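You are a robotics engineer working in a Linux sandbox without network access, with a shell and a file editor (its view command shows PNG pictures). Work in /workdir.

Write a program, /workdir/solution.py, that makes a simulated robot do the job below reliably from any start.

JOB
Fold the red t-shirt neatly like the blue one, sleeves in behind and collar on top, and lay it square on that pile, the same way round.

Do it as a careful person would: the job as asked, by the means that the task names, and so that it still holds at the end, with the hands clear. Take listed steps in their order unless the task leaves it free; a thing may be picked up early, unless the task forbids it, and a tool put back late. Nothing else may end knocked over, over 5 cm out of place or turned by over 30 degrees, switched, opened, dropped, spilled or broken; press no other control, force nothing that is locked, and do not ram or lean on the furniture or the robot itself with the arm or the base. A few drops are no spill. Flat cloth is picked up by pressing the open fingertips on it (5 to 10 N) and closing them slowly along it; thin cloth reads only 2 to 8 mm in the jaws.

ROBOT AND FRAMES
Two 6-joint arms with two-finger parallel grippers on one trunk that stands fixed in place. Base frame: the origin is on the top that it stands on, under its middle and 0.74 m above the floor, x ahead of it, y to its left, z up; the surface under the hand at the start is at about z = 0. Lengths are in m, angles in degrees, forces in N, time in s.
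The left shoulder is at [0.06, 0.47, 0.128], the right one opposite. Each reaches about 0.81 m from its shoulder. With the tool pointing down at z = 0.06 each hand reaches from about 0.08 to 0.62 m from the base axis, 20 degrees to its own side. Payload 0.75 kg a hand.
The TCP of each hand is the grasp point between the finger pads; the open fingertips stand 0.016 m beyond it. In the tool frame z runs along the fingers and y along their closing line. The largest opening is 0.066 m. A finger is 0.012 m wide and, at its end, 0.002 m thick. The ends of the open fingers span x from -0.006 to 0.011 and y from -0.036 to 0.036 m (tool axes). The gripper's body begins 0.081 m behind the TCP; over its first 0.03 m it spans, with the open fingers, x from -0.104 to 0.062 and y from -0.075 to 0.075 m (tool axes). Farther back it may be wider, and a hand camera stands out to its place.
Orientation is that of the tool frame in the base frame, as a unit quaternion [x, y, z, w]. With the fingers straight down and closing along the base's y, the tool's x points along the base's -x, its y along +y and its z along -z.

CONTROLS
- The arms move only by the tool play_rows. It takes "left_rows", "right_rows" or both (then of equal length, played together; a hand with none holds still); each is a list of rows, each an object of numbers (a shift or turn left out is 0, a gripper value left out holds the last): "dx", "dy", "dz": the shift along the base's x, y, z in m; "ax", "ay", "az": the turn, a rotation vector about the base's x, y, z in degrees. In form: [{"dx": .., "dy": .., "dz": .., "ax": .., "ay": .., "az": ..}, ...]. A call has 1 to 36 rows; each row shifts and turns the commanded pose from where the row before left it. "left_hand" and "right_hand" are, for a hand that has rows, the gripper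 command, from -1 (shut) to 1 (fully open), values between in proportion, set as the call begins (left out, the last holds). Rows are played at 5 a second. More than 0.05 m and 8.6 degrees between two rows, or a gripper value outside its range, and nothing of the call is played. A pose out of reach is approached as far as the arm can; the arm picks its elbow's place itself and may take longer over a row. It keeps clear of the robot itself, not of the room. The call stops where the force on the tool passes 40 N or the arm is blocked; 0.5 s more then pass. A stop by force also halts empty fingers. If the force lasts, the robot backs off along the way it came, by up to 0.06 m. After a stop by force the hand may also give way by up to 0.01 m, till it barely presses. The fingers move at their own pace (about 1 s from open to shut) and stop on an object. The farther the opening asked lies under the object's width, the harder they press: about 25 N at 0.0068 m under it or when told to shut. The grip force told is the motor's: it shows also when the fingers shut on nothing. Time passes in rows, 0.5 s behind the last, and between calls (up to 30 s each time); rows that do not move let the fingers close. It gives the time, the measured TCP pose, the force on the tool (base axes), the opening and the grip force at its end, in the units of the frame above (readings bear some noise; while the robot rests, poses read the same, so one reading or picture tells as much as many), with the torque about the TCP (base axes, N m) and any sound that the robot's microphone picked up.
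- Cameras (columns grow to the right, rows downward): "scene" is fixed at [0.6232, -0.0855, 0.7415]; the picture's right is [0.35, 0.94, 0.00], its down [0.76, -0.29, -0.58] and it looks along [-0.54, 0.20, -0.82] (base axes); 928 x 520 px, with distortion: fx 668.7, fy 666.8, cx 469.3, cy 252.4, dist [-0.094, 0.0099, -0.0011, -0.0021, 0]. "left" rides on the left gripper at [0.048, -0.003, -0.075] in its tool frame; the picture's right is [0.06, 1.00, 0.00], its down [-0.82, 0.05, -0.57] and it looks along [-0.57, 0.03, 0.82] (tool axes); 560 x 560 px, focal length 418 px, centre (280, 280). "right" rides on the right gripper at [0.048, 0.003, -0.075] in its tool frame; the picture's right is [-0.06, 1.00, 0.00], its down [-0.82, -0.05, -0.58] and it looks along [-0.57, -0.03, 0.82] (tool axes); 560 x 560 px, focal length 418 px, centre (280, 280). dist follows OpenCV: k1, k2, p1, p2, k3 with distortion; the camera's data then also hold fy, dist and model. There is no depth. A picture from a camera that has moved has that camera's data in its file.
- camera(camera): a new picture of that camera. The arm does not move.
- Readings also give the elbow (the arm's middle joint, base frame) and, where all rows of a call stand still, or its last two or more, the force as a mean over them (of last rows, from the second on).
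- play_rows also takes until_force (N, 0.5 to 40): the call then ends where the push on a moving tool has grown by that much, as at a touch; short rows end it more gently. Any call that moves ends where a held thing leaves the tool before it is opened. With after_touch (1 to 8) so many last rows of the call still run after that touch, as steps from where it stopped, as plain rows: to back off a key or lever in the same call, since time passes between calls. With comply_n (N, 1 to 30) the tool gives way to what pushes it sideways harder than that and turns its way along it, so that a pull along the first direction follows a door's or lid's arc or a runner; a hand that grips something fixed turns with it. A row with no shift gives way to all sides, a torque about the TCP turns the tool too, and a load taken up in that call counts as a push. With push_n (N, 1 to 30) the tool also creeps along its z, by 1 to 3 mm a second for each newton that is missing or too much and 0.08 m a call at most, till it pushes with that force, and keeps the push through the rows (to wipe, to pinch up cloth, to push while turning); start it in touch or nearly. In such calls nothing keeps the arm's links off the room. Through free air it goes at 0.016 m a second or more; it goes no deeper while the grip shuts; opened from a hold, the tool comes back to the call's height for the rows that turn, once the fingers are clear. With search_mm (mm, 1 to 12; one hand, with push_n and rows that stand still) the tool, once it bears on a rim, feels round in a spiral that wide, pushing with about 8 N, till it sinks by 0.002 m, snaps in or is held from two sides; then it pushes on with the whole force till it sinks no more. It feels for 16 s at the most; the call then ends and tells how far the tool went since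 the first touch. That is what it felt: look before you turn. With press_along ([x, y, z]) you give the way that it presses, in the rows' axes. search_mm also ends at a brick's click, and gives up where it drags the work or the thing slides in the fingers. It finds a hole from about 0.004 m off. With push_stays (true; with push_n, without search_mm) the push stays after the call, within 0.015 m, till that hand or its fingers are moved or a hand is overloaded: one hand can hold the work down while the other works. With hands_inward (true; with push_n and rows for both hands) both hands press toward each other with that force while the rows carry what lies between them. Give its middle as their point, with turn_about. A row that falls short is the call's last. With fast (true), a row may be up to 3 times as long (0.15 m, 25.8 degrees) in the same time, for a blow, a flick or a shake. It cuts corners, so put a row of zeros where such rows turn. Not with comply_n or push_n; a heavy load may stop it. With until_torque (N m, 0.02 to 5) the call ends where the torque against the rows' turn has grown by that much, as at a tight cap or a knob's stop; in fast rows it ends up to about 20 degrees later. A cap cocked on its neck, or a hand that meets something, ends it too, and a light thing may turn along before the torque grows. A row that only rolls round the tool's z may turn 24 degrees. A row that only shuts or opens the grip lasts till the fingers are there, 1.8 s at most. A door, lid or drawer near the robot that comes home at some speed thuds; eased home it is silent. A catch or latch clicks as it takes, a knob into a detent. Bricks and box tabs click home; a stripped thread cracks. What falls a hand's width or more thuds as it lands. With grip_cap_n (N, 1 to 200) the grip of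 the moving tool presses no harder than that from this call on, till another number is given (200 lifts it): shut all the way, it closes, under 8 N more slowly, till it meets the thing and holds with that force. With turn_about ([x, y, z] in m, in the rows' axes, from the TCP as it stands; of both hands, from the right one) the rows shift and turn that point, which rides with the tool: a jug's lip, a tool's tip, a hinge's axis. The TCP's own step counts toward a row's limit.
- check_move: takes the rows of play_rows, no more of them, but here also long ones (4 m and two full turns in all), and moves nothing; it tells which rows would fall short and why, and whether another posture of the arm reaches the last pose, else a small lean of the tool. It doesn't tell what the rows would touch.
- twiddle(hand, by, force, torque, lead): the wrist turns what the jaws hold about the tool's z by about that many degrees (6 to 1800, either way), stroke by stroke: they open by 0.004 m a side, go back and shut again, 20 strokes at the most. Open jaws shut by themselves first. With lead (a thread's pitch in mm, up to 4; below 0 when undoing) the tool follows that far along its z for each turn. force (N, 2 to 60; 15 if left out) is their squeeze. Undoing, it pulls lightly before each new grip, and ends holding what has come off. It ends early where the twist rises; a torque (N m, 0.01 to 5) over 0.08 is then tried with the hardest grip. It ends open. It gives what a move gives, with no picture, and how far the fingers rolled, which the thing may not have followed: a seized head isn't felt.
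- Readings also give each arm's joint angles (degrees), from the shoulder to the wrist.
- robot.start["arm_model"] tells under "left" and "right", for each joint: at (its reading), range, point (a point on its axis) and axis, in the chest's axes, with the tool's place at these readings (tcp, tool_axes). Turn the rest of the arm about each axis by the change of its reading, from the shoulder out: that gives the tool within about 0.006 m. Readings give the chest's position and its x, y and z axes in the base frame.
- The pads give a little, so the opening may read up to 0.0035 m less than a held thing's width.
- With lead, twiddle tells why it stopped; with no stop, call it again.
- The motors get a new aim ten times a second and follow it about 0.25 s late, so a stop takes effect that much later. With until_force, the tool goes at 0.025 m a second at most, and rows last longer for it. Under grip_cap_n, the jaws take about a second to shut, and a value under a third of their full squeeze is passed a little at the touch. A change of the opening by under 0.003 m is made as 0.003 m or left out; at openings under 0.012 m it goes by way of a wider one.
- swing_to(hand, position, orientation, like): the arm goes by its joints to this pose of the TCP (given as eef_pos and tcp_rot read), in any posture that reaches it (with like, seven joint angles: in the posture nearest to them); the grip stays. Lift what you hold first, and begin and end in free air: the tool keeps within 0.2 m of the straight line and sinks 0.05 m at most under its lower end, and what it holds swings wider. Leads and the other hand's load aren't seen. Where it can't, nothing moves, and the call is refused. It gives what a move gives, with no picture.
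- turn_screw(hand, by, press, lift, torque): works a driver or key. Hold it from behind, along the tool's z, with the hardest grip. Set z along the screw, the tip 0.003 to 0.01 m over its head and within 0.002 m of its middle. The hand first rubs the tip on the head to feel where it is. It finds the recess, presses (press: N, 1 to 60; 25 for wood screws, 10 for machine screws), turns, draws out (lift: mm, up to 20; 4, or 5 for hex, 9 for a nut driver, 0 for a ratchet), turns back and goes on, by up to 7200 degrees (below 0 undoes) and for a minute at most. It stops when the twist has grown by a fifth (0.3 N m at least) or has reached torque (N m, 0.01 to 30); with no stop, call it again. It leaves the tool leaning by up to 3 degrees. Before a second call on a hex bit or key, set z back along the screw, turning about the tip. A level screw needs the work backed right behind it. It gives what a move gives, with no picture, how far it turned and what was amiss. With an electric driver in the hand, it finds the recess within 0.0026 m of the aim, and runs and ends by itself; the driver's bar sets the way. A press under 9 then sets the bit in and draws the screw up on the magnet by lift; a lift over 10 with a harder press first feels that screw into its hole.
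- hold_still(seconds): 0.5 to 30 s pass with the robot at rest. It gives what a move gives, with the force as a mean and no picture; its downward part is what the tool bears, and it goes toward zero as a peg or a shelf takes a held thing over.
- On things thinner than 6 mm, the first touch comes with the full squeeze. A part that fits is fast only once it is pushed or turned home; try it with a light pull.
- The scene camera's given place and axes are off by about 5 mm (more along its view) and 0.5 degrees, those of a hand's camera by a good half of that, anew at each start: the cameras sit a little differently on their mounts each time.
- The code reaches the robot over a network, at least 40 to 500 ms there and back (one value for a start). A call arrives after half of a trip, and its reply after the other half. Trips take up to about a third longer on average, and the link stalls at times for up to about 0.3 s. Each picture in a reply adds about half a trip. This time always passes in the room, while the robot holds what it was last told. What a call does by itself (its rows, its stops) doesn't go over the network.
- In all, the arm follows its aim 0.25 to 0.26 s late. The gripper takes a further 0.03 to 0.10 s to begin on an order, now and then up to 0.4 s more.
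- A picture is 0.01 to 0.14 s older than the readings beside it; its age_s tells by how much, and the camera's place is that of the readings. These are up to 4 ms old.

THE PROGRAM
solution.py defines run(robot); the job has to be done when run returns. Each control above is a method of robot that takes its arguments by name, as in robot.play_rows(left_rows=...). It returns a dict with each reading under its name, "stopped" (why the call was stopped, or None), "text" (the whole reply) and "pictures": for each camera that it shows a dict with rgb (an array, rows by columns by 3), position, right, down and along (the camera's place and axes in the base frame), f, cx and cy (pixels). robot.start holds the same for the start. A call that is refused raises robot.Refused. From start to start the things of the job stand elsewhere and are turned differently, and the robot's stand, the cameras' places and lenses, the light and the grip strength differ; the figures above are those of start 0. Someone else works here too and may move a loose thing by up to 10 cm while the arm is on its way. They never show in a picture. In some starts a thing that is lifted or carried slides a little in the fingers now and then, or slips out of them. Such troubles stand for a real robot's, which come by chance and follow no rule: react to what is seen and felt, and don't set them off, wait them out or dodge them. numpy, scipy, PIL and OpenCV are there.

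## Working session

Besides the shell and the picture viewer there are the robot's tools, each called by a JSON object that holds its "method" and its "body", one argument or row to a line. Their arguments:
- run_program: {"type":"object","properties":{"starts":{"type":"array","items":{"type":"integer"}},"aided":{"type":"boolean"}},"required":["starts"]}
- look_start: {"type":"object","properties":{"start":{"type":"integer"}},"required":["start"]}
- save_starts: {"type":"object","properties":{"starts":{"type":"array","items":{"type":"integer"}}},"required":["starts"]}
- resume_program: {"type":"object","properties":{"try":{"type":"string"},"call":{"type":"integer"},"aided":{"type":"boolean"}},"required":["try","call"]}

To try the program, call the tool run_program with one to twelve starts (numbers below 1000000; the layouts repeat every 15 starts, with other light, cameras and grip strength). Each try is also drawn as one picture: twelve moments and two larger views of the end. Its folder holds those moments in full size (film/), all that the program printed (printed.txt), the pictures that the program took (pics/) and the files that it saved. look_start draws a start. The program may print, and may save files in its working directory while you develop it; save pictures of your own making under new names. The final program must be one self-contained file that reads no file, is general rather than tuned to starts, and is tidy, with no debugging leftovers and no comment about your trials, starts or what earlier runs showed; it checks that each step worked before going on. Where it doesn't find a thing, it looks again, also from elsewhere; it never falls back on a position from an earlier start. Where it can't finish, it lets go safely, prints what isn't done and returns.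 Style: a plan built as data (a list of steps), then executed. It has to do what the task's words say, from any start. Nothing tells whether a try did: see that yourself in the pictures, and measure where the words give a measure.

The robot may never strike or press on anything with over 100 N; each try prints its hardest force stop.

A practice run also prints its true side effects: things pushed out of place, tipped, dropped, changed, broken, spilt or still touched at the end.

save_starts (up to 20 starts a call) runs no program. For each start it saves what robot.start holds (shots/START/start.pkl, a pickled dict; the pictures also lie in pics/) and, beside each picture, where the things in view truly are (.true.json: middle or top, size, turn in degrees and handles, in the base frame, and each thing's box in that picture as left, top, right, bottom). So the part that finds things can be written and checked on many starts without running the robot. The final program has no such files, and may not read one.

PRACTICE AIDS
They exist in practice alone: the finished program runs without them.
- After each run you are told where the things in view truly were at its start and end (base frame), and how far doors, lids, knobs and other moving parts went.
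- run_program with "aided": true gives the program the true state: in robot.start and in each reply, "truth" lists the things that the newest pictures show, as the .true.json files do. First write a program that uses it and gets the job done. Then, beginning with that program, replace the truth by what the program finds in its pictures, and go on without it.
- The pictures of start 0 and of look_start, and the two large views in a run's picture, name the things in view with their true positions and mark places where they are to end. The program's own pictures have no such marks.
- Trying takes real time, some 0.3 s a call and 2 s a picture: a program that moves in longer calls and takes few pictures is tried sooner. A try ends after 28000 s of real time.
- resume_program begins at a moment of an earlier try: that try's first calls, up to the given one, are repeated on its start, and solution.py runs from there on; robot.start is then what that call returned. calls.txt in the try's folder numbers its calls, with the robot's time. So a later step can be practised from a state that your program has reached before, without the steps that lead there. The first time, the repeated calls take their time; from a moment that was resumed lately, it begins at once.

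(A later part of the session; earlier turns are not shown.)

View /workdir/pics/m.png

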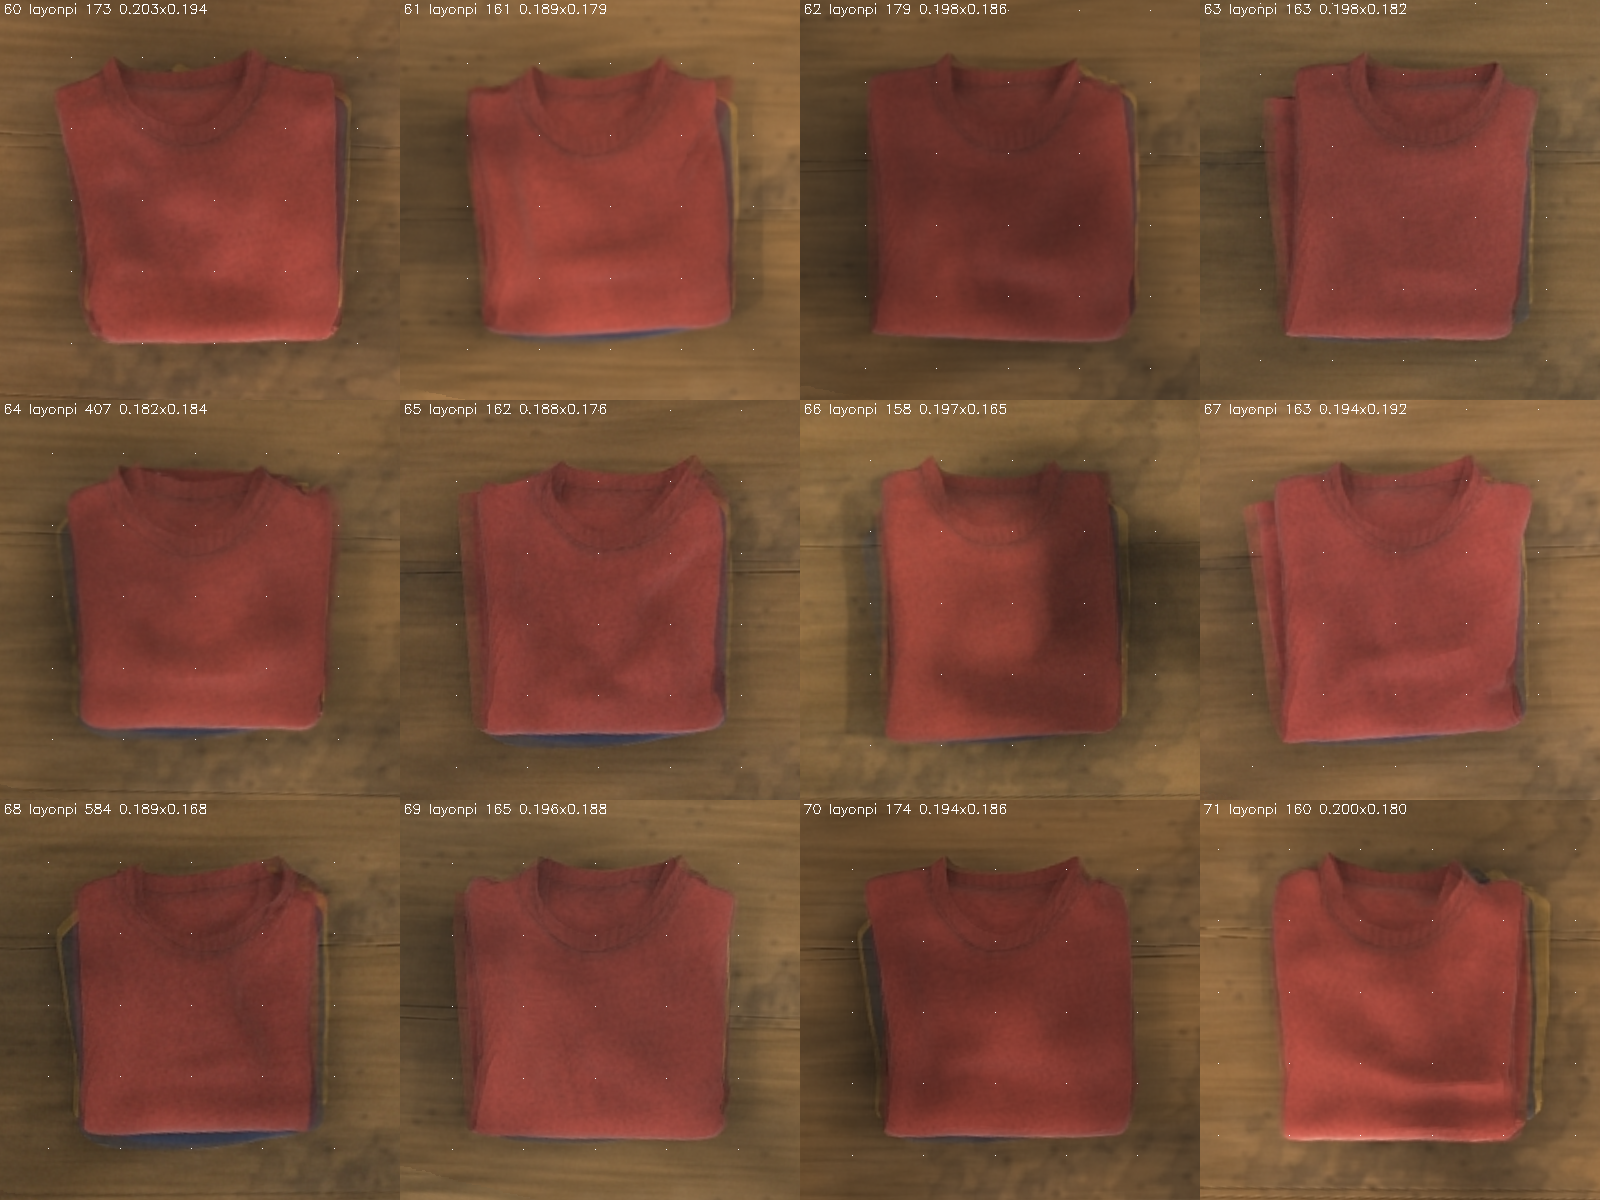

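```bash
cd /workdir && grep -E " pile | home | moved |SETBACK|room" runs/023_start71/log.txt | cut -c1-170; grep -E "lineuppile|fetchpile|returnpile" runs/023_start71/log.txt | grep "#" | cut -c1-130; for s in 60 61 62 63 64 65 66 67 68 69 70 71; do tail -1 runs/023_start$s/log.txt | cut -c1-30; done
```

```text
[38] survey pile ([ 0.384 -0.185] [1. 0.] 0.198 0.180)
[38] survey room (-0.110 0.568) [0.34 0.14]
[51] spread moved 0.000
[55] spread moved 0.000
[419] layflat moved 0.000
[421] layflat moved 0.000
[677] foldfirstside moved 0.000
[679] foldfirstside moved 0.000
[984] foldsecondside moved 0.000
[985] foldsecondside moved 0.000
[1201] turnlengthwise moved 0.000
[1203] turnlengthwise moved 0.000
[1372] foldacross moved 0.000
[1374] foldacross moved 0.000
[1650] slideaside moved 0.000
[1652] slideaside moved 0.000
[1785] lineuppile pile ([ 0.402 -0.183] [ 0.927 -0.375] 0.198 0.179)
[1791] lineuppile moved 0.000
[1817] lineuppile pile ([ 0.297 -0.151] [ 0.994 -0.113] 0.199 0.181)
[1825] fetchpile moved 0.000
[1869] fetchpile pile ([0.294 0.069] [0.999 0.052] 0.198 0.181)
[1889] layonpile moved 0.000
[1890] layonpile moved 0.000
[2167] returnpile moved 0.000
[2308] returnpile pile ([0.41  0.064] [ 0.993 -0.117] 0.198 0.181)
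[2308] returnpile home [0.007 0.247] 15.254
[2308] returnpile SETBACK the pile is not in its place 
[2316] returnpile moved 0.000
[2419] returnpile pile ([ 0.404 -0.06 ] [ 0.922 -0.388] 0.198 0.181)
[2419] returnpile home [0.001 0.124] -0.808
[2419] returnpile SETBACK the pile is not in its place 
[2510] returnpile pile ([ 0.378 -0.136] [ 0.906 -0.424] 0.198 0.181)
[2510] returnpile home [-0.024  0.047] -3.094
[2510] returnpile SETBACK the pile is not in its place 
[2572] returnpile pile ([ 0.416 -0.151] [ 0.918 -0.396] 0.198 0.181)
[2572] returnpile home [0.014 0.032] -1.308
[2572] returnpile SETBACK the pile is not in its place 
[2573] returnpile home [0.014 0.032] -1.308
[2573] returnpile SETBACK the pile is not in its place 
[2575] returnpile home [0.014 0.032] -1.308
[2584] inspect pile ([ 0.416 -0.151] [ 0.923 -0.386] 0.198 0.181)
[1782] lineuppile #110 t224 l [0.32  0.3   0.335] [1 5 0] e [-5 -2  6] F [ 4 -2  4] w66.0 
[1783] lineuppile #111 t226 r [ 0.329 -0.162  0.443] [-118   36   45] e [ 0 -1  3] F [4 2 4] w66.0 
[1788] lineuppile #113 t230 r [ 0.512 -0.243  0.163] [-27 -10  10] e [-7 -4 -2] F [-8 -3 -3] w66.0 
[1790] lineuppile #114 t231 r [ 0.525 -0.243  0.07 ] [-27 -11   9] e [ 5 -5  6] F [ 2 -1  2] w66.0 
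[1795] lineuppile #116 t234 r [ 0.52  -0.237  0.014] [-27 -11   8] e [-1  2  0] F [1 1 2] w66.0 
[1796] lineuppile #117 t235 r [ 0.517 -0.237  0.01 ] [-28 -12   7] e [-4  1 -5] F [-8 -3  1] w66.0 
[1799] lineuppile #118 t237 r [ 0.499 -0.226  0.005] [-27 -12   8] e [  4  -3 -10] F [ 9  4 -1] w66.0 
[1804] lineuppile #119 t239 r [ 0.472 -0.208  0.016] [-24 -11   8] e [1 0 1] F [ 8  4 -1] w66.0 
[1809] lineuppile #120 t241 r [ 0.41  -0.163  0.019] [-18 -12   6] e [ 1 -1  4] F [6 4 0] w66.0 
[1811] lineuppile #121 t243 r [ 0.43  -0.173  0.113] [-16 -13   6] e [-4  7 -7] F [-1 -2 -2] w66.0 
[1816] lineuppile #122 t246 r [ 0.213 -0.089  0.441] [-99  19  48] e [ 4 -1  3] F [1 1 0] w66.0 
[1822] fetchpile #124 t251 r [ 0.293 -0.27   0.181] [77  0 13] e [-3  0 17] F [0 2 2] w66.0 
[1824] fetchpile #125 t252 r [ 0.298 -0.273  0.062] [77  1 14] e [-1 -2 -1] F [0 2 3] w66.0 
[1828] fetchpile #127 t255 r [ 0.302 -0.272  0.015] [76  2 15] e [2 0 0] F [0 0 3] w66.0 
[1829] fetchpile #128 t256 r [ 0.301 -0.273  0.013] [76  2 14] e [ 1  0 -1] F [ 0 -1  1] w66.0 
[1833] fetchpile #129 t258 r [ 0.297 -0.248  0.011] [76  1 14] e [-4 -5 -3] F [-1 -2  0] w66.0 
[1837] fetchpile #130 t260 r [ 0.304 -0.214  0.014] [77  1 14] e [ 1 -1 -1] F [-4 -4  0] w66.0 
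[1842] fetchpile #131 t262 r [ 0.304 -0.139  0.013] [79  1 15] e [ 1 -1 -1] F [-3 -6  2] w66.0 
[1848] fetchpile #132 t264 r [ 0.304 -0.066  0.013] [82 -1 14] e [ 0 -1 -2] F [-3 -6  1] w66.0 
[1851] fetchpile #133 t266 r [ 0.306 -0.026  0.014] [83 -1 14] e [ 2  2 -1] F [-4 -6  2] w66.0 
[1854] fetchpile #134 t267 r [ 0.301 -0.049  0.107] [85 -2 14] e [-2  6 -7] F [-1  1 -2] w66.0 
[1857] fetchpile #135 t270 r [ 0.329 -0.296  0.336] [-3 10  1] e [2 2 4] F [ 0  0 -3] w66.0 
[1863] fetchpile #136 t274 l [0.285 0.118 0.421] [-221   26  -42] e [ 5 -1 -3] F [ 2 -3  3] w66.0 
[1867] fetchpile #138 t276 l [0.359 0.182 0.423] [-209   37  -37] e [ 2  0 -1] F [ 2 -2  3] w66.0 
[2159] returnpile #162 t316 r [ 0.324 -0.298  0.345] [-4  8  4] e [-2 -1 13] F [0 1 2] w65.5 
[2163] returnpile #163 t319 l [0.168 0.083 0.162] [4 9 3] e [-2  5  3] F [-1  3  0] w65.5 
[2165] returnpile #164 t320 l [0.173 0.075 0.059] [ 4 10  4] e [ 2 -3  0] F [ 0 -1  2] w65.5 
[2172] returnpile #166 t323 l [0.171 0.079 0.011] [ 4 11  4] e [-1  0  2] F [1 0 1] w65.5 
[2173] returnpile #167 t324 l [0.17  0.079 0.009] [ 5 11  4] e [-1  0  0] F [1 0 2] w65.5 
[2178] returnpile #168 t326 l [0.187 0.081 0.007] [ 3 10  3] e [-4  0 -2] F [ 0 -2  0] w65.5 
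[2204] returnpile #169 t328 l [0.206 0.085 0.007] [ 2 10  3] e [-4  1 -2] F [-2 -1  1] w65.8 
[2247] returnpile #170 t329 l [0.231 0.09  0.009] [ 1 10  3] e [1 2 0] F [-2  4  0] w65.5 
[2271] returnpile #171 t330 l [0.269 0.093 0.009] [-3 10  2] e [ 0 -1  0] F [-3  4 -1] w65.5 
[2291] returnpile #172 t332 l [0.309 0.102 0.008] [-7 10  0] e [1 2 0] F [-4  3  0] w65.5 
[2302] returnpile #173 t333 l [0.285 0.1   0.097] [-7  9  1] e [  6   3 -11] F [ 0  0 -2] w65.5 
[2306] returnpile #174 t337 l [0.402 0.219 0.428] [-199   46  -31] e [  3 -11   4] F [-1 -1 -1] w65.5 
[2309] returnpile #176 t339 l [0.401 0.219 0.429] [-199   46  -31] e [0 0 1] F [ 0  0 -3] w65.5 r [ 0.324 -0.299  0.342] [-4  7  3
[2310] returnpile #177 t340 l [0.401 0.219 0.43 ] [-199   46  -31] e [0 0 0] F [-1  0 -2] w65.5 r [ 0.324 -0.299  0.342] [-4  7  3
[2314] returnpile #178 t343 l [0.401 0.198 0.165] [-97  -5  -9] e [-8  4  5] F [-4  3 -1] w65.5 
[2315] returnpile #179 t345 l [0.41  0.193 0.065] [-96  -4 -12] e [2 0 6] F [0 0 1] w65.5 
[2319] returnpile #181 t348 l [0.409 0.194 0.01 ] [-95  -4 -12] e [ 1  1 -1] F [ 0 -1  2] w65.5 
[2320] returnpile #182 t349 l [0.405 0.197 0.007] [-95  -5 -11] e [-3  3 -4] F [-4  3  0] w65.5 
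[2327] returnpile #183 t351 l [0.412 0.166 0.009] [-98  -5 -11] e [ 2  0 -1] F [-4  4  0] w65.5 
[2348] returnpile #184 t353 l [0.415 0.141 0.01 ] [-99  -5 -11] e [ 2  3 -1] F [-4  5  0] w65.5 
[2375] returnpile #185 t355 l [0.425 0.072 0.01 ] [-105   -7  -11] e [-2 -1 -1] F [-5  6  0] w65.5 
[2396] returnpile #186 t356 l [0.436 0.042 0.009] [-108   -7  -10] e [ 2  0 -2] F [-6  6  1] w65.5 
[2411] returnpile #187 t357 l [0.427 0.064 0.095] [-110   -8   -9] e [ -3  -7 -14] F [ 1  0 -3] w65.5 
[2414] returnpile #188 t360 l [0.332 0.301 0.35 ] [-1  7  4] e [ 5 -5 21] F [ 3 -2  3] w65.5 
[2417] returnpile #189 t363 r [ 0.274 -0.112  0.437] [-108   32   56] e [ 4  5 -5] F [2 3 5] w65.5 
[2421] returnpile #191 t365 l [0.331 0.302 0.35 ] [0 7 4] e [0 0 0] F [ 4 -2  1] w65.5 r [ 0.274 -0.112  0.436] [-108   32   56] e
[2421] returnpile #192 t366 l [0.331 0.302 0.35 ] [0 7 4] e [0 0 0] F [ 3 -2  3] w65.5 r [ 0.274 -0.112  0.436] [-108   32   56] e
[2425] returnpile #193 t369 r [ 0.322 -0.297  0.333] [-3  7  3] e [-4  0  1] F [-4 -3 -5] w65.5 
[2428] returnpile #194 t372 l [0.423 0.088 0.151] [-111   -9  -10] e [ 1 11 -9] F [-6  6 -3] w65.5 
[2430] returnpile #195 t373 l [0.419 0.074 0.068] [-112   -8  -11] e [-3 -3  8] F [0 0 2] w65.5 
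[2433] returnpile #196 t376 l [0.421 0.075 0.01 ] [-112   -7  -10] e [ 0 -2 -1] F [0 1 2] w65.5 
[2435] returnpile #197 t377 l [0.42  0.076 0.007] [-113   -8  -10] e [-2 -1 -3] F [ 1 -2  2] w65.5 
[2437] returnpile #198 t379 l [0.419 0.06  0.011] [-112   -8  -10] e [2 5 0] F [-5  6  0] w65.5 
[2453] returnpile #199 t380 l [0.418 0.037 0.01 ] [-112   -7  -10] e [ 4  3 -1] F [-4  7  0] w65.5 
[2473] returnpile #200 t382 l [0.41  0.011 0.009] [-112   -7  -10] e [ 0  0 -1] F [-5  9  1] w65.5 
[2494] returnpile #201 t384 l [ 0.403 -0.032  0.009] [-112  -12  -21] e [-4 -2 -1] F [-2  3  1] w65.5 
[2499] returnpile #202 t385 l [ 0.401 -0.007  0.091] [-112  -13  -20] e [ -6  -5 -18] F [ 1  0 -2] w65.5 
[2501] returnpile #203 t388 l [0.337 0.303 0.351] [-1  7  4] e [11 -2 23] F [ 4 -3  3] w65.5 
[2505] returnpile #204 t393 r [ 0.27  -0.119  0.437] [218  26  48] e [ 1 -2 -2] F [2 3 4] w65.5 
[2508] returnpile #206 t395 r [ 0.366 -0.194  0.441] [202  42  40] e [-1  3  1] F [3 3 5] w65.5 
[2511] returnpile #208 t397 l [0.336 0.305 0.352] [-1  7  4] e [0 0 0] F [ 2 -2  2] w65.5 r [ 0.366 -0.194  0.441] [202  41  40] e
[2513] returnpile #209 t398 l [0.336 0.305 0.352] [-1  7  4] e [0 0 0] F [ 2 -2  2] w65.5 r [ 0.366 -0.194  0.441] [202  42  40] e
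[2518] returnpile #210 t403 r [ 0.261 -0.052  0.161] [-31   6  -4] e [-1 -9  1] F [-3 -6 -2] w65.5 
[2519] returnpile #211 t404 r [ 0.264 -0.041  0.066] [-32   9  -3] e [0 3 6] F [1 2 1] w65.5 
[2522] returnpile #212 t407 r [ 0.262 -0.043  0.011] [-32   8  -3] e [-2  0  0] F [0 1 1] w65.5 
[2523] returnpile #213 t408 r [ 0.262 -0.044  0.01 ] [-31   8  -3] e [-2  0 -1] F [0 1 1] w65.5 
[2527] returnpile #214 t410 r [ 0.282 -0.059  0.004] [-31   8  -4] e [-3  0 -8] F [2 5 0] w65.5 
[2544] returnpile #215 t412 r [ 0.304 -0.074  0.008] [-30   8  -3] e [-2  1 -3] F [ 3  6 -2] w65.5 
[2558] returnpile #216 t413 r [ 0.321 -0.09   0.011] [-29   9  -3] e [0 2 0] F [ 2  6 -1] w65.5 
[2566] returnpile #217 t414 r [ 0.308 -0.076  0.106] [-28   9  -3] e [11 -6 -6] F [ 0  0 -2] w65.5 
[2570] returnpile #218 t419 r [ 0.407 -0.24   0.447] [190  48  30] e [ 0 10  7] F [1 2 1] w65.5 
[2573] returnpile #220 t421 l [0.336 0.305 0.352] [-1  7  4] e [0 0 0] F [ 0 -2  0] w65.5 r [ 0.407 -0.24   0.448] [191  48  31] e
[2573] returnpile #221 t422 l [0.336 0.305 0.352] [-1  7  4] e [0 0 0] F [2 0 0] w65.5 r [ 0.407 -0.24   0.448] [191  48  31] e [0
[2574] returnpile #222 t422 l [0.336 0.305 0.352] [-1  7  4] e [0 0 0] F [1 0 1] w65.5 r [ 0.407 -0.24   0.448] [191  48  31] e [0
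[2575] returnpile #223 t423 l [0.336 0.305 0.352] [-1  7  4] e [0 0 0] F [ 1 -1  1] w65.5 r [ 0.406 -0.24   0.448] [191  48  31] e
[2663] inspect #238 t456 r [ 0
[2550] inspect #207 t344 r [ 0
[2816] inspect #239 t425 r [ 0
[2877] inspect #223 t416 r [ 0
[4265] inspect #472 t877 r [ 0
[2522] inspect #224 t386 r [ 0
[2627] inspect #207 t389 r [ 0
[2687] inspect #225 t399 r [ 0
[5748] inspect #649 t1440 r [ 
[2702] inspect #215 t433 r [ 0
[2607] inspect #234 t441 r [ 0
[2587] inspect #228 t434 r [ 0
```

View /workdir/runs/023_start71/film.png

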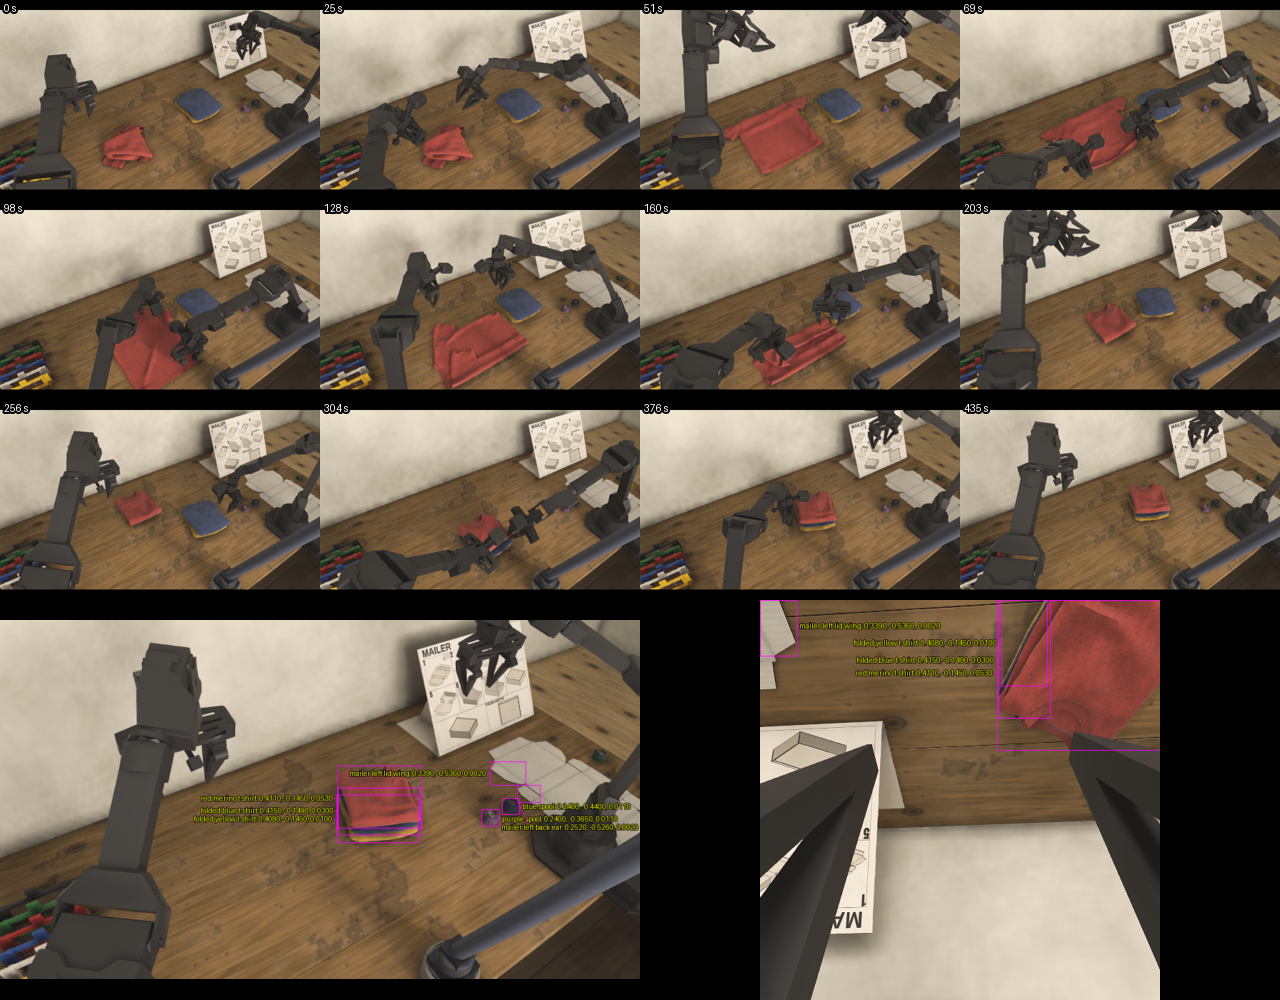

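```bash
cd /workdir && grep -E "foldfirstside|foldsecondside|turnlengthwise" runs/023_start71/log.txt | cut -c1-210; ls runs/023_start71 | grep shot | tr '\n' ' '; cat dev/top.py; cd dev; python3 top.py 3 520 .42 71 2>/dev/null; python3 top.py 3 520 .42 23:71:spread,layflat,foldfirstside,foldsecondside,turnlengthwise,foldacross
```

```text
[668] foldfirstside begin
[668] foldfirstside hem [0.13  0.134] [-1.    -0.027] 0.002 0.284 (([ 0.04  -0.999] 0.004) ([-0.027  1.   ] 0.003)) 0.112
[668] foldfirstside clarity 0.780
[674] foldfirstside #40 t92 l [0.478 0.066 0.162] [-182   12   -6] e [1 4 3] F [-1  1  2] w49.9 r [0.151 0.037 0.171] [-4 -6  2] e [ -2 -12   7] F [-2 -9 -3] w49.7 
[676] foldfirstside #41 t93 l [0.474 0.062 0.061] [-183    5   -2] e [-3  0  1] F [ 0 -1  2] w49.9 r [0.156 0.052 0.07 ] [-4 -3  3] e [1 2 6] F [1 1 1] w49.7 
[677] foldfirstside moved 0.000
[679] foldfirstside moved 0.000
[683] foldfirstside #44 t95 l [0.472 0.064 0.004] [-184    2    1] e [-5  1 -6] F [-8  6 -1] w49.9 r [0.154 0.048 0.015] [-5 -3  2] e [-1 -1  1] F [0 1 2] w49.7 
[699] foldfirstside #45 t96 l [0.475 0.061 0.002] [-184    3    0] e [ 3 -3 -2] F [ 1 -1  7] w49.9 r [0.153 0.049 0.005] [-5 -3  2] e [-1  0 -9] F [1 2 2] w49.7 
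[720] foldfirstside #46 t98 l [0.475 0.061 0.002] [-184    3    0] e [0 0 0] F [ 1 -2  8] w49.9 r [0.153 0.049 0.004] [-5 -3  2] e [ 0  1 -2] F [ 2  2 12] w49.9 
[847] foldfirstside #47 t103 l [0.477 0.061 0.002] [-183    3    0] e [1 0 0] F [ 3 -3  9] w4.1 r [0.154 0.05  0.004] [-5 -3  2] e [1 1 0] F [ 0 -2  9] w5.0 
[920] foldfirstside #48 t111 l [0.555 0.272 0.359] [-95  26 -22] e [ 2 -5 -9] F [-5  0 -3] w3.8 r [ 0.55  -0.052  0.365] [85 38 46] e [ -4   7 -15] F [-2  1  0] w3.1 
[953] foldfirstside #49 t115 l [0.209 0.287 0.024] [-93  19   7] e [ 0  4 15] F [ 0 -3  2] w3.8 r [ 0.201 -0.065  0.02 ] [83 29 11] e [ 0 -5 14] F [1 3 1] w3.1 
[959] foldfirstside #50 t116 l [0.205 0.293 0.019] [-93  17  11] e [-3  7 -5] F [-3  3  0] w19.9 r [ 0.202 -0.067  0.019] [83 29 11] e [ 1 -2 -1] F [1 2 2] w20.2 
[967] foldfirstside #51 t117 l [0.169 0.294 0.097] [-93  15  14] e [ 1  2 -3] F [ 0  0 -2] w19.9 r [ 0.166 -0.073  0.084] [84 29  8] e [  1  -6 -15] F [ 1  0 -3] w20.2 
[973] foldfirstside #52 t121 l [0.319 0.146 0.47 ] [ 85   1 -54] e [ 2 -7 -2] F [-3  1 -5] w65.8 r [ 0.219 -0.087  0.497] [-87   4  74] e [-2  8  8] F [-3 -2 -4] w65.8 
[976] foldfirstside cal [-1.5  0.1 -0.1  1.5 -2.8 -0.3] [ 0.5  0.2  0.  -3.3  1.  -4.3] res [ 0.5 -0.1 -0.   0.   1.2 -1. ]
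[976] foldfirstside cal [-1.5  0.1 -0.1  1.5 -2.8 -0.3] [ 0.5  0.2  0.  -3.3  1.  -4.3] res [ 0.1  0.1  0.1  0.2 -0.3 -0.1]
[976] foldfirstside side1 [0.178 0.112] [-1.    -0.017] 0.003 waist 0.086 neck 0.081 taper 0.017
[976] foldsecondside begin
[976] foldsecondside side1 [0.178 0.112] [-1.    -0.017] 0.003 waist 0.086 neck 0.081 taper 0.017
[981] foldsecondside #55 t128 l [0.465 0.216 0.159] [-88  -7  -4] e [-3  5 -3] F [-6  4 -2] w35.8 r [ 0.397 -0.066  0.165] [86 -6  7] e [ 1 -5  0] F [-6 -8 -4] w35.8 
[983] foldsecondside #56 t129 l [0.472 0.208 0.068] [-88  -4  -7] e [ 3 -2  6] F [0 0 2] w35.8 r [ 0.399 -0.058  0.059] [85 -3  9] e [ 2  1 -6] F [4 4 0] w35.8 
[984] foldsecondside moved 0.000
[985] foldsecondside moved 0.000
[988] foldsecondside #59 t131 l [0.469 0.21  0.01 ] [-88  -5  -6] e [ 0  0 -1] F [ 0 -1  2] w35.8 r [ 0.397 -0.058  0.024] [85 -3 10] e [-1  1 10] F [1 0 2] w35.8 
[996] foldsecondside #60 t133 l [0.47  0.21  0.004] [-88  -4  -6] e [ 1  0 -6] F [-1  1  6] w35.5 r [ 0.398 -0.058  0.016] [85 -3 10] e [ 0  0 -8] F [0 1 2] w35.8 
[1007] foldsecondside #61 t134 l [0.47  0.209 0.004] [-88  -4  -6] e [0 0 0] F [1 0 6] w35.5 r [ 0.397 -0.058  0.007] [85 -3 10] e [ 0  0 -9] F [1 1 2] w35.8 
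[1017] foldsecondside #62 t135 l [0.47  0.209 0.004] [-88  -4  -6] e [0 0 0] F [-2  1  6] w35.5 r [ 0.398 -0.057  0.005] [85 -2 10] e [ 1  1 -2] F [ 1  0 10] w36.0 
[1098] foldsecondside #63 t141 l [0.469 0.209 0.003] [-88  -4  -6] e [-1 -1  0] F [-2  2  8] w6.7 r [ 0.394 -0.053  0.006] [86 -3 11] e [-4  4  0] F [-1  0 10] w2.9 
[1121] foldsecondside #64 t143 l [0.377 0.208 0.078] [-88  -4  -5] e [  1  -1 -11] F [ 4 -2 -1] w2.6 r [ 0.36  -0.067  0.026] [84 -3  7] e [  2  -6 -19] F [ 5  6 -1] w2.9 
[1153] foldsecondside #65 t145 l [0.257 0.215 0.02 ] [-86  26  -2] e [ 0  2 11] F [ 0 -1  2] w2.6 r [ 0.304 -0.066  0.021] [84 23  8] e [ 2 -1 11] F [2 2 0] w2.9 
[1168] foldsecondside #66 t146 l [0.256 0.215 0.019] [-86  26  -3] e [-1  0 -2] F [1 1 2] w19.7 r [ 0.304 -0.067  0.02 ] [84 23  8] e [0 0 0] F [1 1 1] w19.9 
[1181] foldsecondside #67 t148 l [0.203 0.217 0.091] [-87  25  -1] e [-2  4 -8] F [ 1  1 -3] w19.7 r [ 0.252 -0.07   0.087] [85 23  6] e [  0  -3 -12] F [ 1  0 -3] w19.9 
[1187] foldsecondside #68 t152 l [0.273 0.111 0.47 ] [ 88  -1 -49] e [ 3 -7  1] F [-3  3 -6] w66.0 r [ 0.18  -0.064  0.487] [-90   1  71] e [-1 16 -1] F [ 0  1 -3] w66.0 
[1190] foldsecondside cal [-1.4  0.1 -0.1  1.5 -2.7 -0.3] [ 0.5  0.2  0.  -3.3  1.  -4.3] res [ 0.7 -0.3 -0.4 -0.6  0.8 -1. ]
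[1190] foldsecondside cal [-1.4  0.1 -0.1  1.5 -2.7 -0.3] [ 0.5  0.2  0.  -3.3  1.  -4.2] res [-0.1 -0.3  0.2  0.2  0.4  0.5]
[1191] foldsecondside neat [0.269 0.105] 89.955 (0.384 0.164) fill 0.938
[1191] turnlengthwise begin
[1191] turnlengthwise neat [0.269 0.105] 89.955 (0.384 0.164) fill 0.938
[1198] turnlengthwise #71 t159 l [0.266 0.25  0.168] [-162   -2    2] e [-1 -1  7] F [0 0 2] w66.0 r [ 0.266 -0.048  0.174] [-42  -5   4] e [  2 -13  10] F [-4 -6 -2] w66.0 
[1199] turnlengthwise #72 t160 l [0.264 0.251 0.062] [-163   -2    2] e [-3  1  2] F [ 0 -1  2] w66.0 r [ 0.267 -0.034  0.068] [-42  -2   3] e [2 2 5] F [1 1 2] w66.0 
[1201] turnlengthwise moved 0.000
[1203] turnlengthwise moved 0.000
[1208] turnlengthwise #75 t162 l [0.268 0.252 0.01 ] [-162   -3    1] e [ 1  1 -1] F [ 0 -1  3] w66.0 r [ 0.265 -0.035  0.013] [-43  -2   3] e [-1  1  0] F [2 1 1] w66.0 
[1222] turnlengthwise #76 t164 l [0.268 0.251 0.006] [-162   -3    1] e [ 0  0 -4] F [-1  0  5] w65.8 r [ 0.265 -0.035  0.006] [-44  -2   3] e [ 0  0 -7] F [0 0 4] w66.0 
[1235] turnlengthwise #77 t165 l [0.269 0.251 0.005] [-162   -3    1] e [ 0  0 -1] F [-2  0  7] w65.8 r [ 0.265 -0.035  0.006] [-44  -2   3] e [0 0 0] F [ 2 -1  6] w66.0 
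[1254] turnlengthwise #78 t167 l [0.233 0.234 0.005] [-139   -2    1] e [ 6  2 -1] F [4 0 6] w66.0 r [ 0.322 -0.03   0.006] [-20  -2   3] e [-12   4   0] F [-5 -5  6] w66.0 
[1280] turnlengthwise #79 t169 l [0.192 0.197 0.006] [-117   -2    2] e [-3  4  1] F [2 4 7] w66.0 r [ 0.392 -0.01   0.006] [ 3 -2  3] e [-2  2  0] F [-8 -8  7] w66.0 
[1305] turnlengthwise #80 t171 l [0.179 0.139 0.006] [-95  -2   2] e [0 0 0] F [1 5 5] w66.0 r [0.443 0.023 0.008] [29 10 12] e [ 5 -1  2] F [0 0 5] w66.0 
[1336] turnlengthwise #81 t173 l [0.182 0.078 0.005] [-72  -2   3] e [1 1 0] F [0 5 5] w66.0 r [0.467 0.065 0.011] [46 17 26] e [ 2 -2  1] F [-2 -2  4] w66.0 
[1358] turnlengthwise #82 t177 l [0.284 0.119 0.464] [ 85   2 -55] e [ 0 -6 -7] F [-2  2 -4] w66.0 r [ 0.23  -0.089  0.484] [-88   4  72] e [ 9  5 -5] F [2 4 4] w66.0 
[1361] turnlengthwise cal [-1.4  0.1 -0.2  1.4 -2.7 -0.3] [ 0.5  0.2  0.  -3.3  1.  -4.2] res [ 0.9 -0.2  0.2 -0.8 -0.2 -0.5]
[1361] turnlengthwise cal [-1.4  0.1 -0.2  1.4 -2.7 -0.3] [ 0.5  0.2  0.  -3.3  1.  -4.2] res [ 0.  -0.  -0.1  0.   0.2  0. ]
[1361] turnlengthwise neat [0.318 0.067] -179.000 (0.392 0.164) fill 0.919
shot_002_left_survey.pkl shot_003_right_survey.pkl shot_004_scene_survey.pkl shot_007_right_survey.pkl shot_009_right_survey.pkl shot_012_left_nearspread.pkl shot_013_right_nearspread.pkl shot_023_left_spread.pkl shot_024_right_spread.pkl shot_027_left_nearlayflat.pkl shot_028_right_nearlayflat.pkl shot_038_left_layflat.pkl shot_039_right_layflat.pkl shot_042_left_nearfoldfirstside.pkl shot_043_right_nearfoldfirstside.pkl shot_053_left_foldfirstside.pkl shot_054_right_foldfirstside.pkl shot_057_left_nearfoldsecondside.pkl shot_058_right_nearfoldsecondside.pkl shot_069_left_foldsecondside.pkl shot_070_right_foldsecondside.pkl shot_073_left_nearturnlengthwise.pkl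 shot_074_right_nearturnlengthwise.pkl shot_083_left_turnlengthwise.pkl shot_084_right_turnlengthwise.pkl shot_087_left_nearfoldacross.pkl shot_088_right_nearfoldacross.pkl shot_098_left_foldacross.pkl shot_099_right_foldacross.pkl shot_102_left_nearslideaside.pkl shot_103_right_nearslideaside.pkl shot_108_left_slideaside.pkl shot_109_right_slideaside.pkl shot_112_right_lineuppile.pkl shot_115_right_nearlineuppile.pkl shot_123_right_lineuppile.pkl shot_126_right_nearfetchpile.pkl shot_137_left_fetchpile.pkl shot_139_left_fetchpile.pkl shot_141_left_layonpile.pkl shot_142_right_layonpile.pkl shot_145_left_nearlayonpile.pkl shot_146_right_nearlayonpile.pkl shot_160_left_layonpile.pkl shot_161_right_layonpile.pkl shot_165_left_nearreturnpile.pkl shot_175_left_returnpile.pkl shot_180_left_nearreturnpile.pkl shot_190_right_returnpile.pkl shot_205_right_returnpile.pkl shot_207_right_returnpile.pkl shot_219_right_returnpile.pkl shot_225_right_inspect.pkl shot_227_right_inspect.pkl shot_229_scene_end.pkl # top.py cols size half  RUN:start:tag ...   (tag[@k]: registered top view, k-th occurrence (default first, * all); =pattern: raw picture; ~pattern raw crop round shirt)
from lib import *
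cols,size,half=int(sys.argv[1]),int(sys.argv[2]),float(sys.argv[3])
ims=[];lab=[]
def pick(L,k):
    if k=='*': return L
    if '_' in k: a,b=k.split('_'); return L[int(a):int(b)]
    return L[int(k):][:1]
for it in sys.argv[4:]:
  run,ss,tags=it.split(':')
  for s in (ss.split(',') if ss else [d.split('start')[1] for d in sorted(glob.glob(f'/workdir/runs/{int(run):03d}_*'))]):
   D=glob.glob(f'/workdir/runs/{int(run):03d}_*start{s}')[0]
   for tag in tags.split(','):
    tag,k=(tag+'@0').split('@')[:2]
    if tag[0] in '=~':
        for f in pick(sorted(glob.glob(f'{D}/shot_*{tag[1:]}*.pkl')),k):
            v=loadview(f); im=v.rgb
            if tag[0]=='~':
                n,l,st,ce=cv2.connectedComponentsWithStats(morph(v.red,cv2.MORPH_CLOSE,15).astype(np.uint8))
                if n>1:
                    j=1+st[1:,4].argmax(); h=min(260,max(st[j,2:4])//2+30); c=np.clip(st[j,:2]+st[j,2:4]//2,h,np.array(im.shape[1::-1])-h); im=im[c[1]-h:c[1]+h,c[0]-h:c[0]+h]
            if v.axes[1][2]>.3: im=im[::-1,::-1]
            ims.append(cv2.resize(im,(size,size),interpolation=cv2.INTER_AREA if len(im)>size else cv2.INTER_CUBIC)[::-1,::-1]); lab.append(f'{s} {v.name}')
        continue
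    G=[]
    for f in sorted(glob.glob(f'{D}/shot_*_left_{tag}.pkl')):
        g=glob.glob(f'{D}/shot_%03d_right_{tag}.pkl'%(int(f.split('shot_')[1].split('_')[0])+1))
        if g: G.append([f]+g)
    for fs in pick(G,k):
        w=[loadview(f) for f in fs]; register(w); T=w[-1].truth.get('red merino t-shirt'); z=.055 if 'pile' in tag and k!='0' else .008
        S=Shape(w,'red',z); B=S.tightest_box(X); c=B[0]; g=Grid(c-half,c+half,2*half/size)
        A=[v.from_above(('rgb','clear'),g,z) for v in w]
        im=np.ascontiguousarray(sum(a*m[...,None] for a,m in A)/np.maximum(1,sum(m*1. for a,m in A))[...,None])
        if T:
            for q,col in zip(T['own_corners']+[T['neck']],[(0,255,0)]*2+[(0,255,255)]*2+[(255,255,0)]): dot(im,g,q,col)
        for x in np.arange(0,.7,.05):
            for y in np.arange(-.8,.5,.05): dot(im,g,(x,y),(255,255,255),0)
        ims.append(im); lab.append(f'{s} {tag[:7]} {w[0].name[:3]} %.3fx%.3f'%B[2:]+(' z%.3f'%T['top_z'] if T else ''))
show(ims,cols,lab)
```

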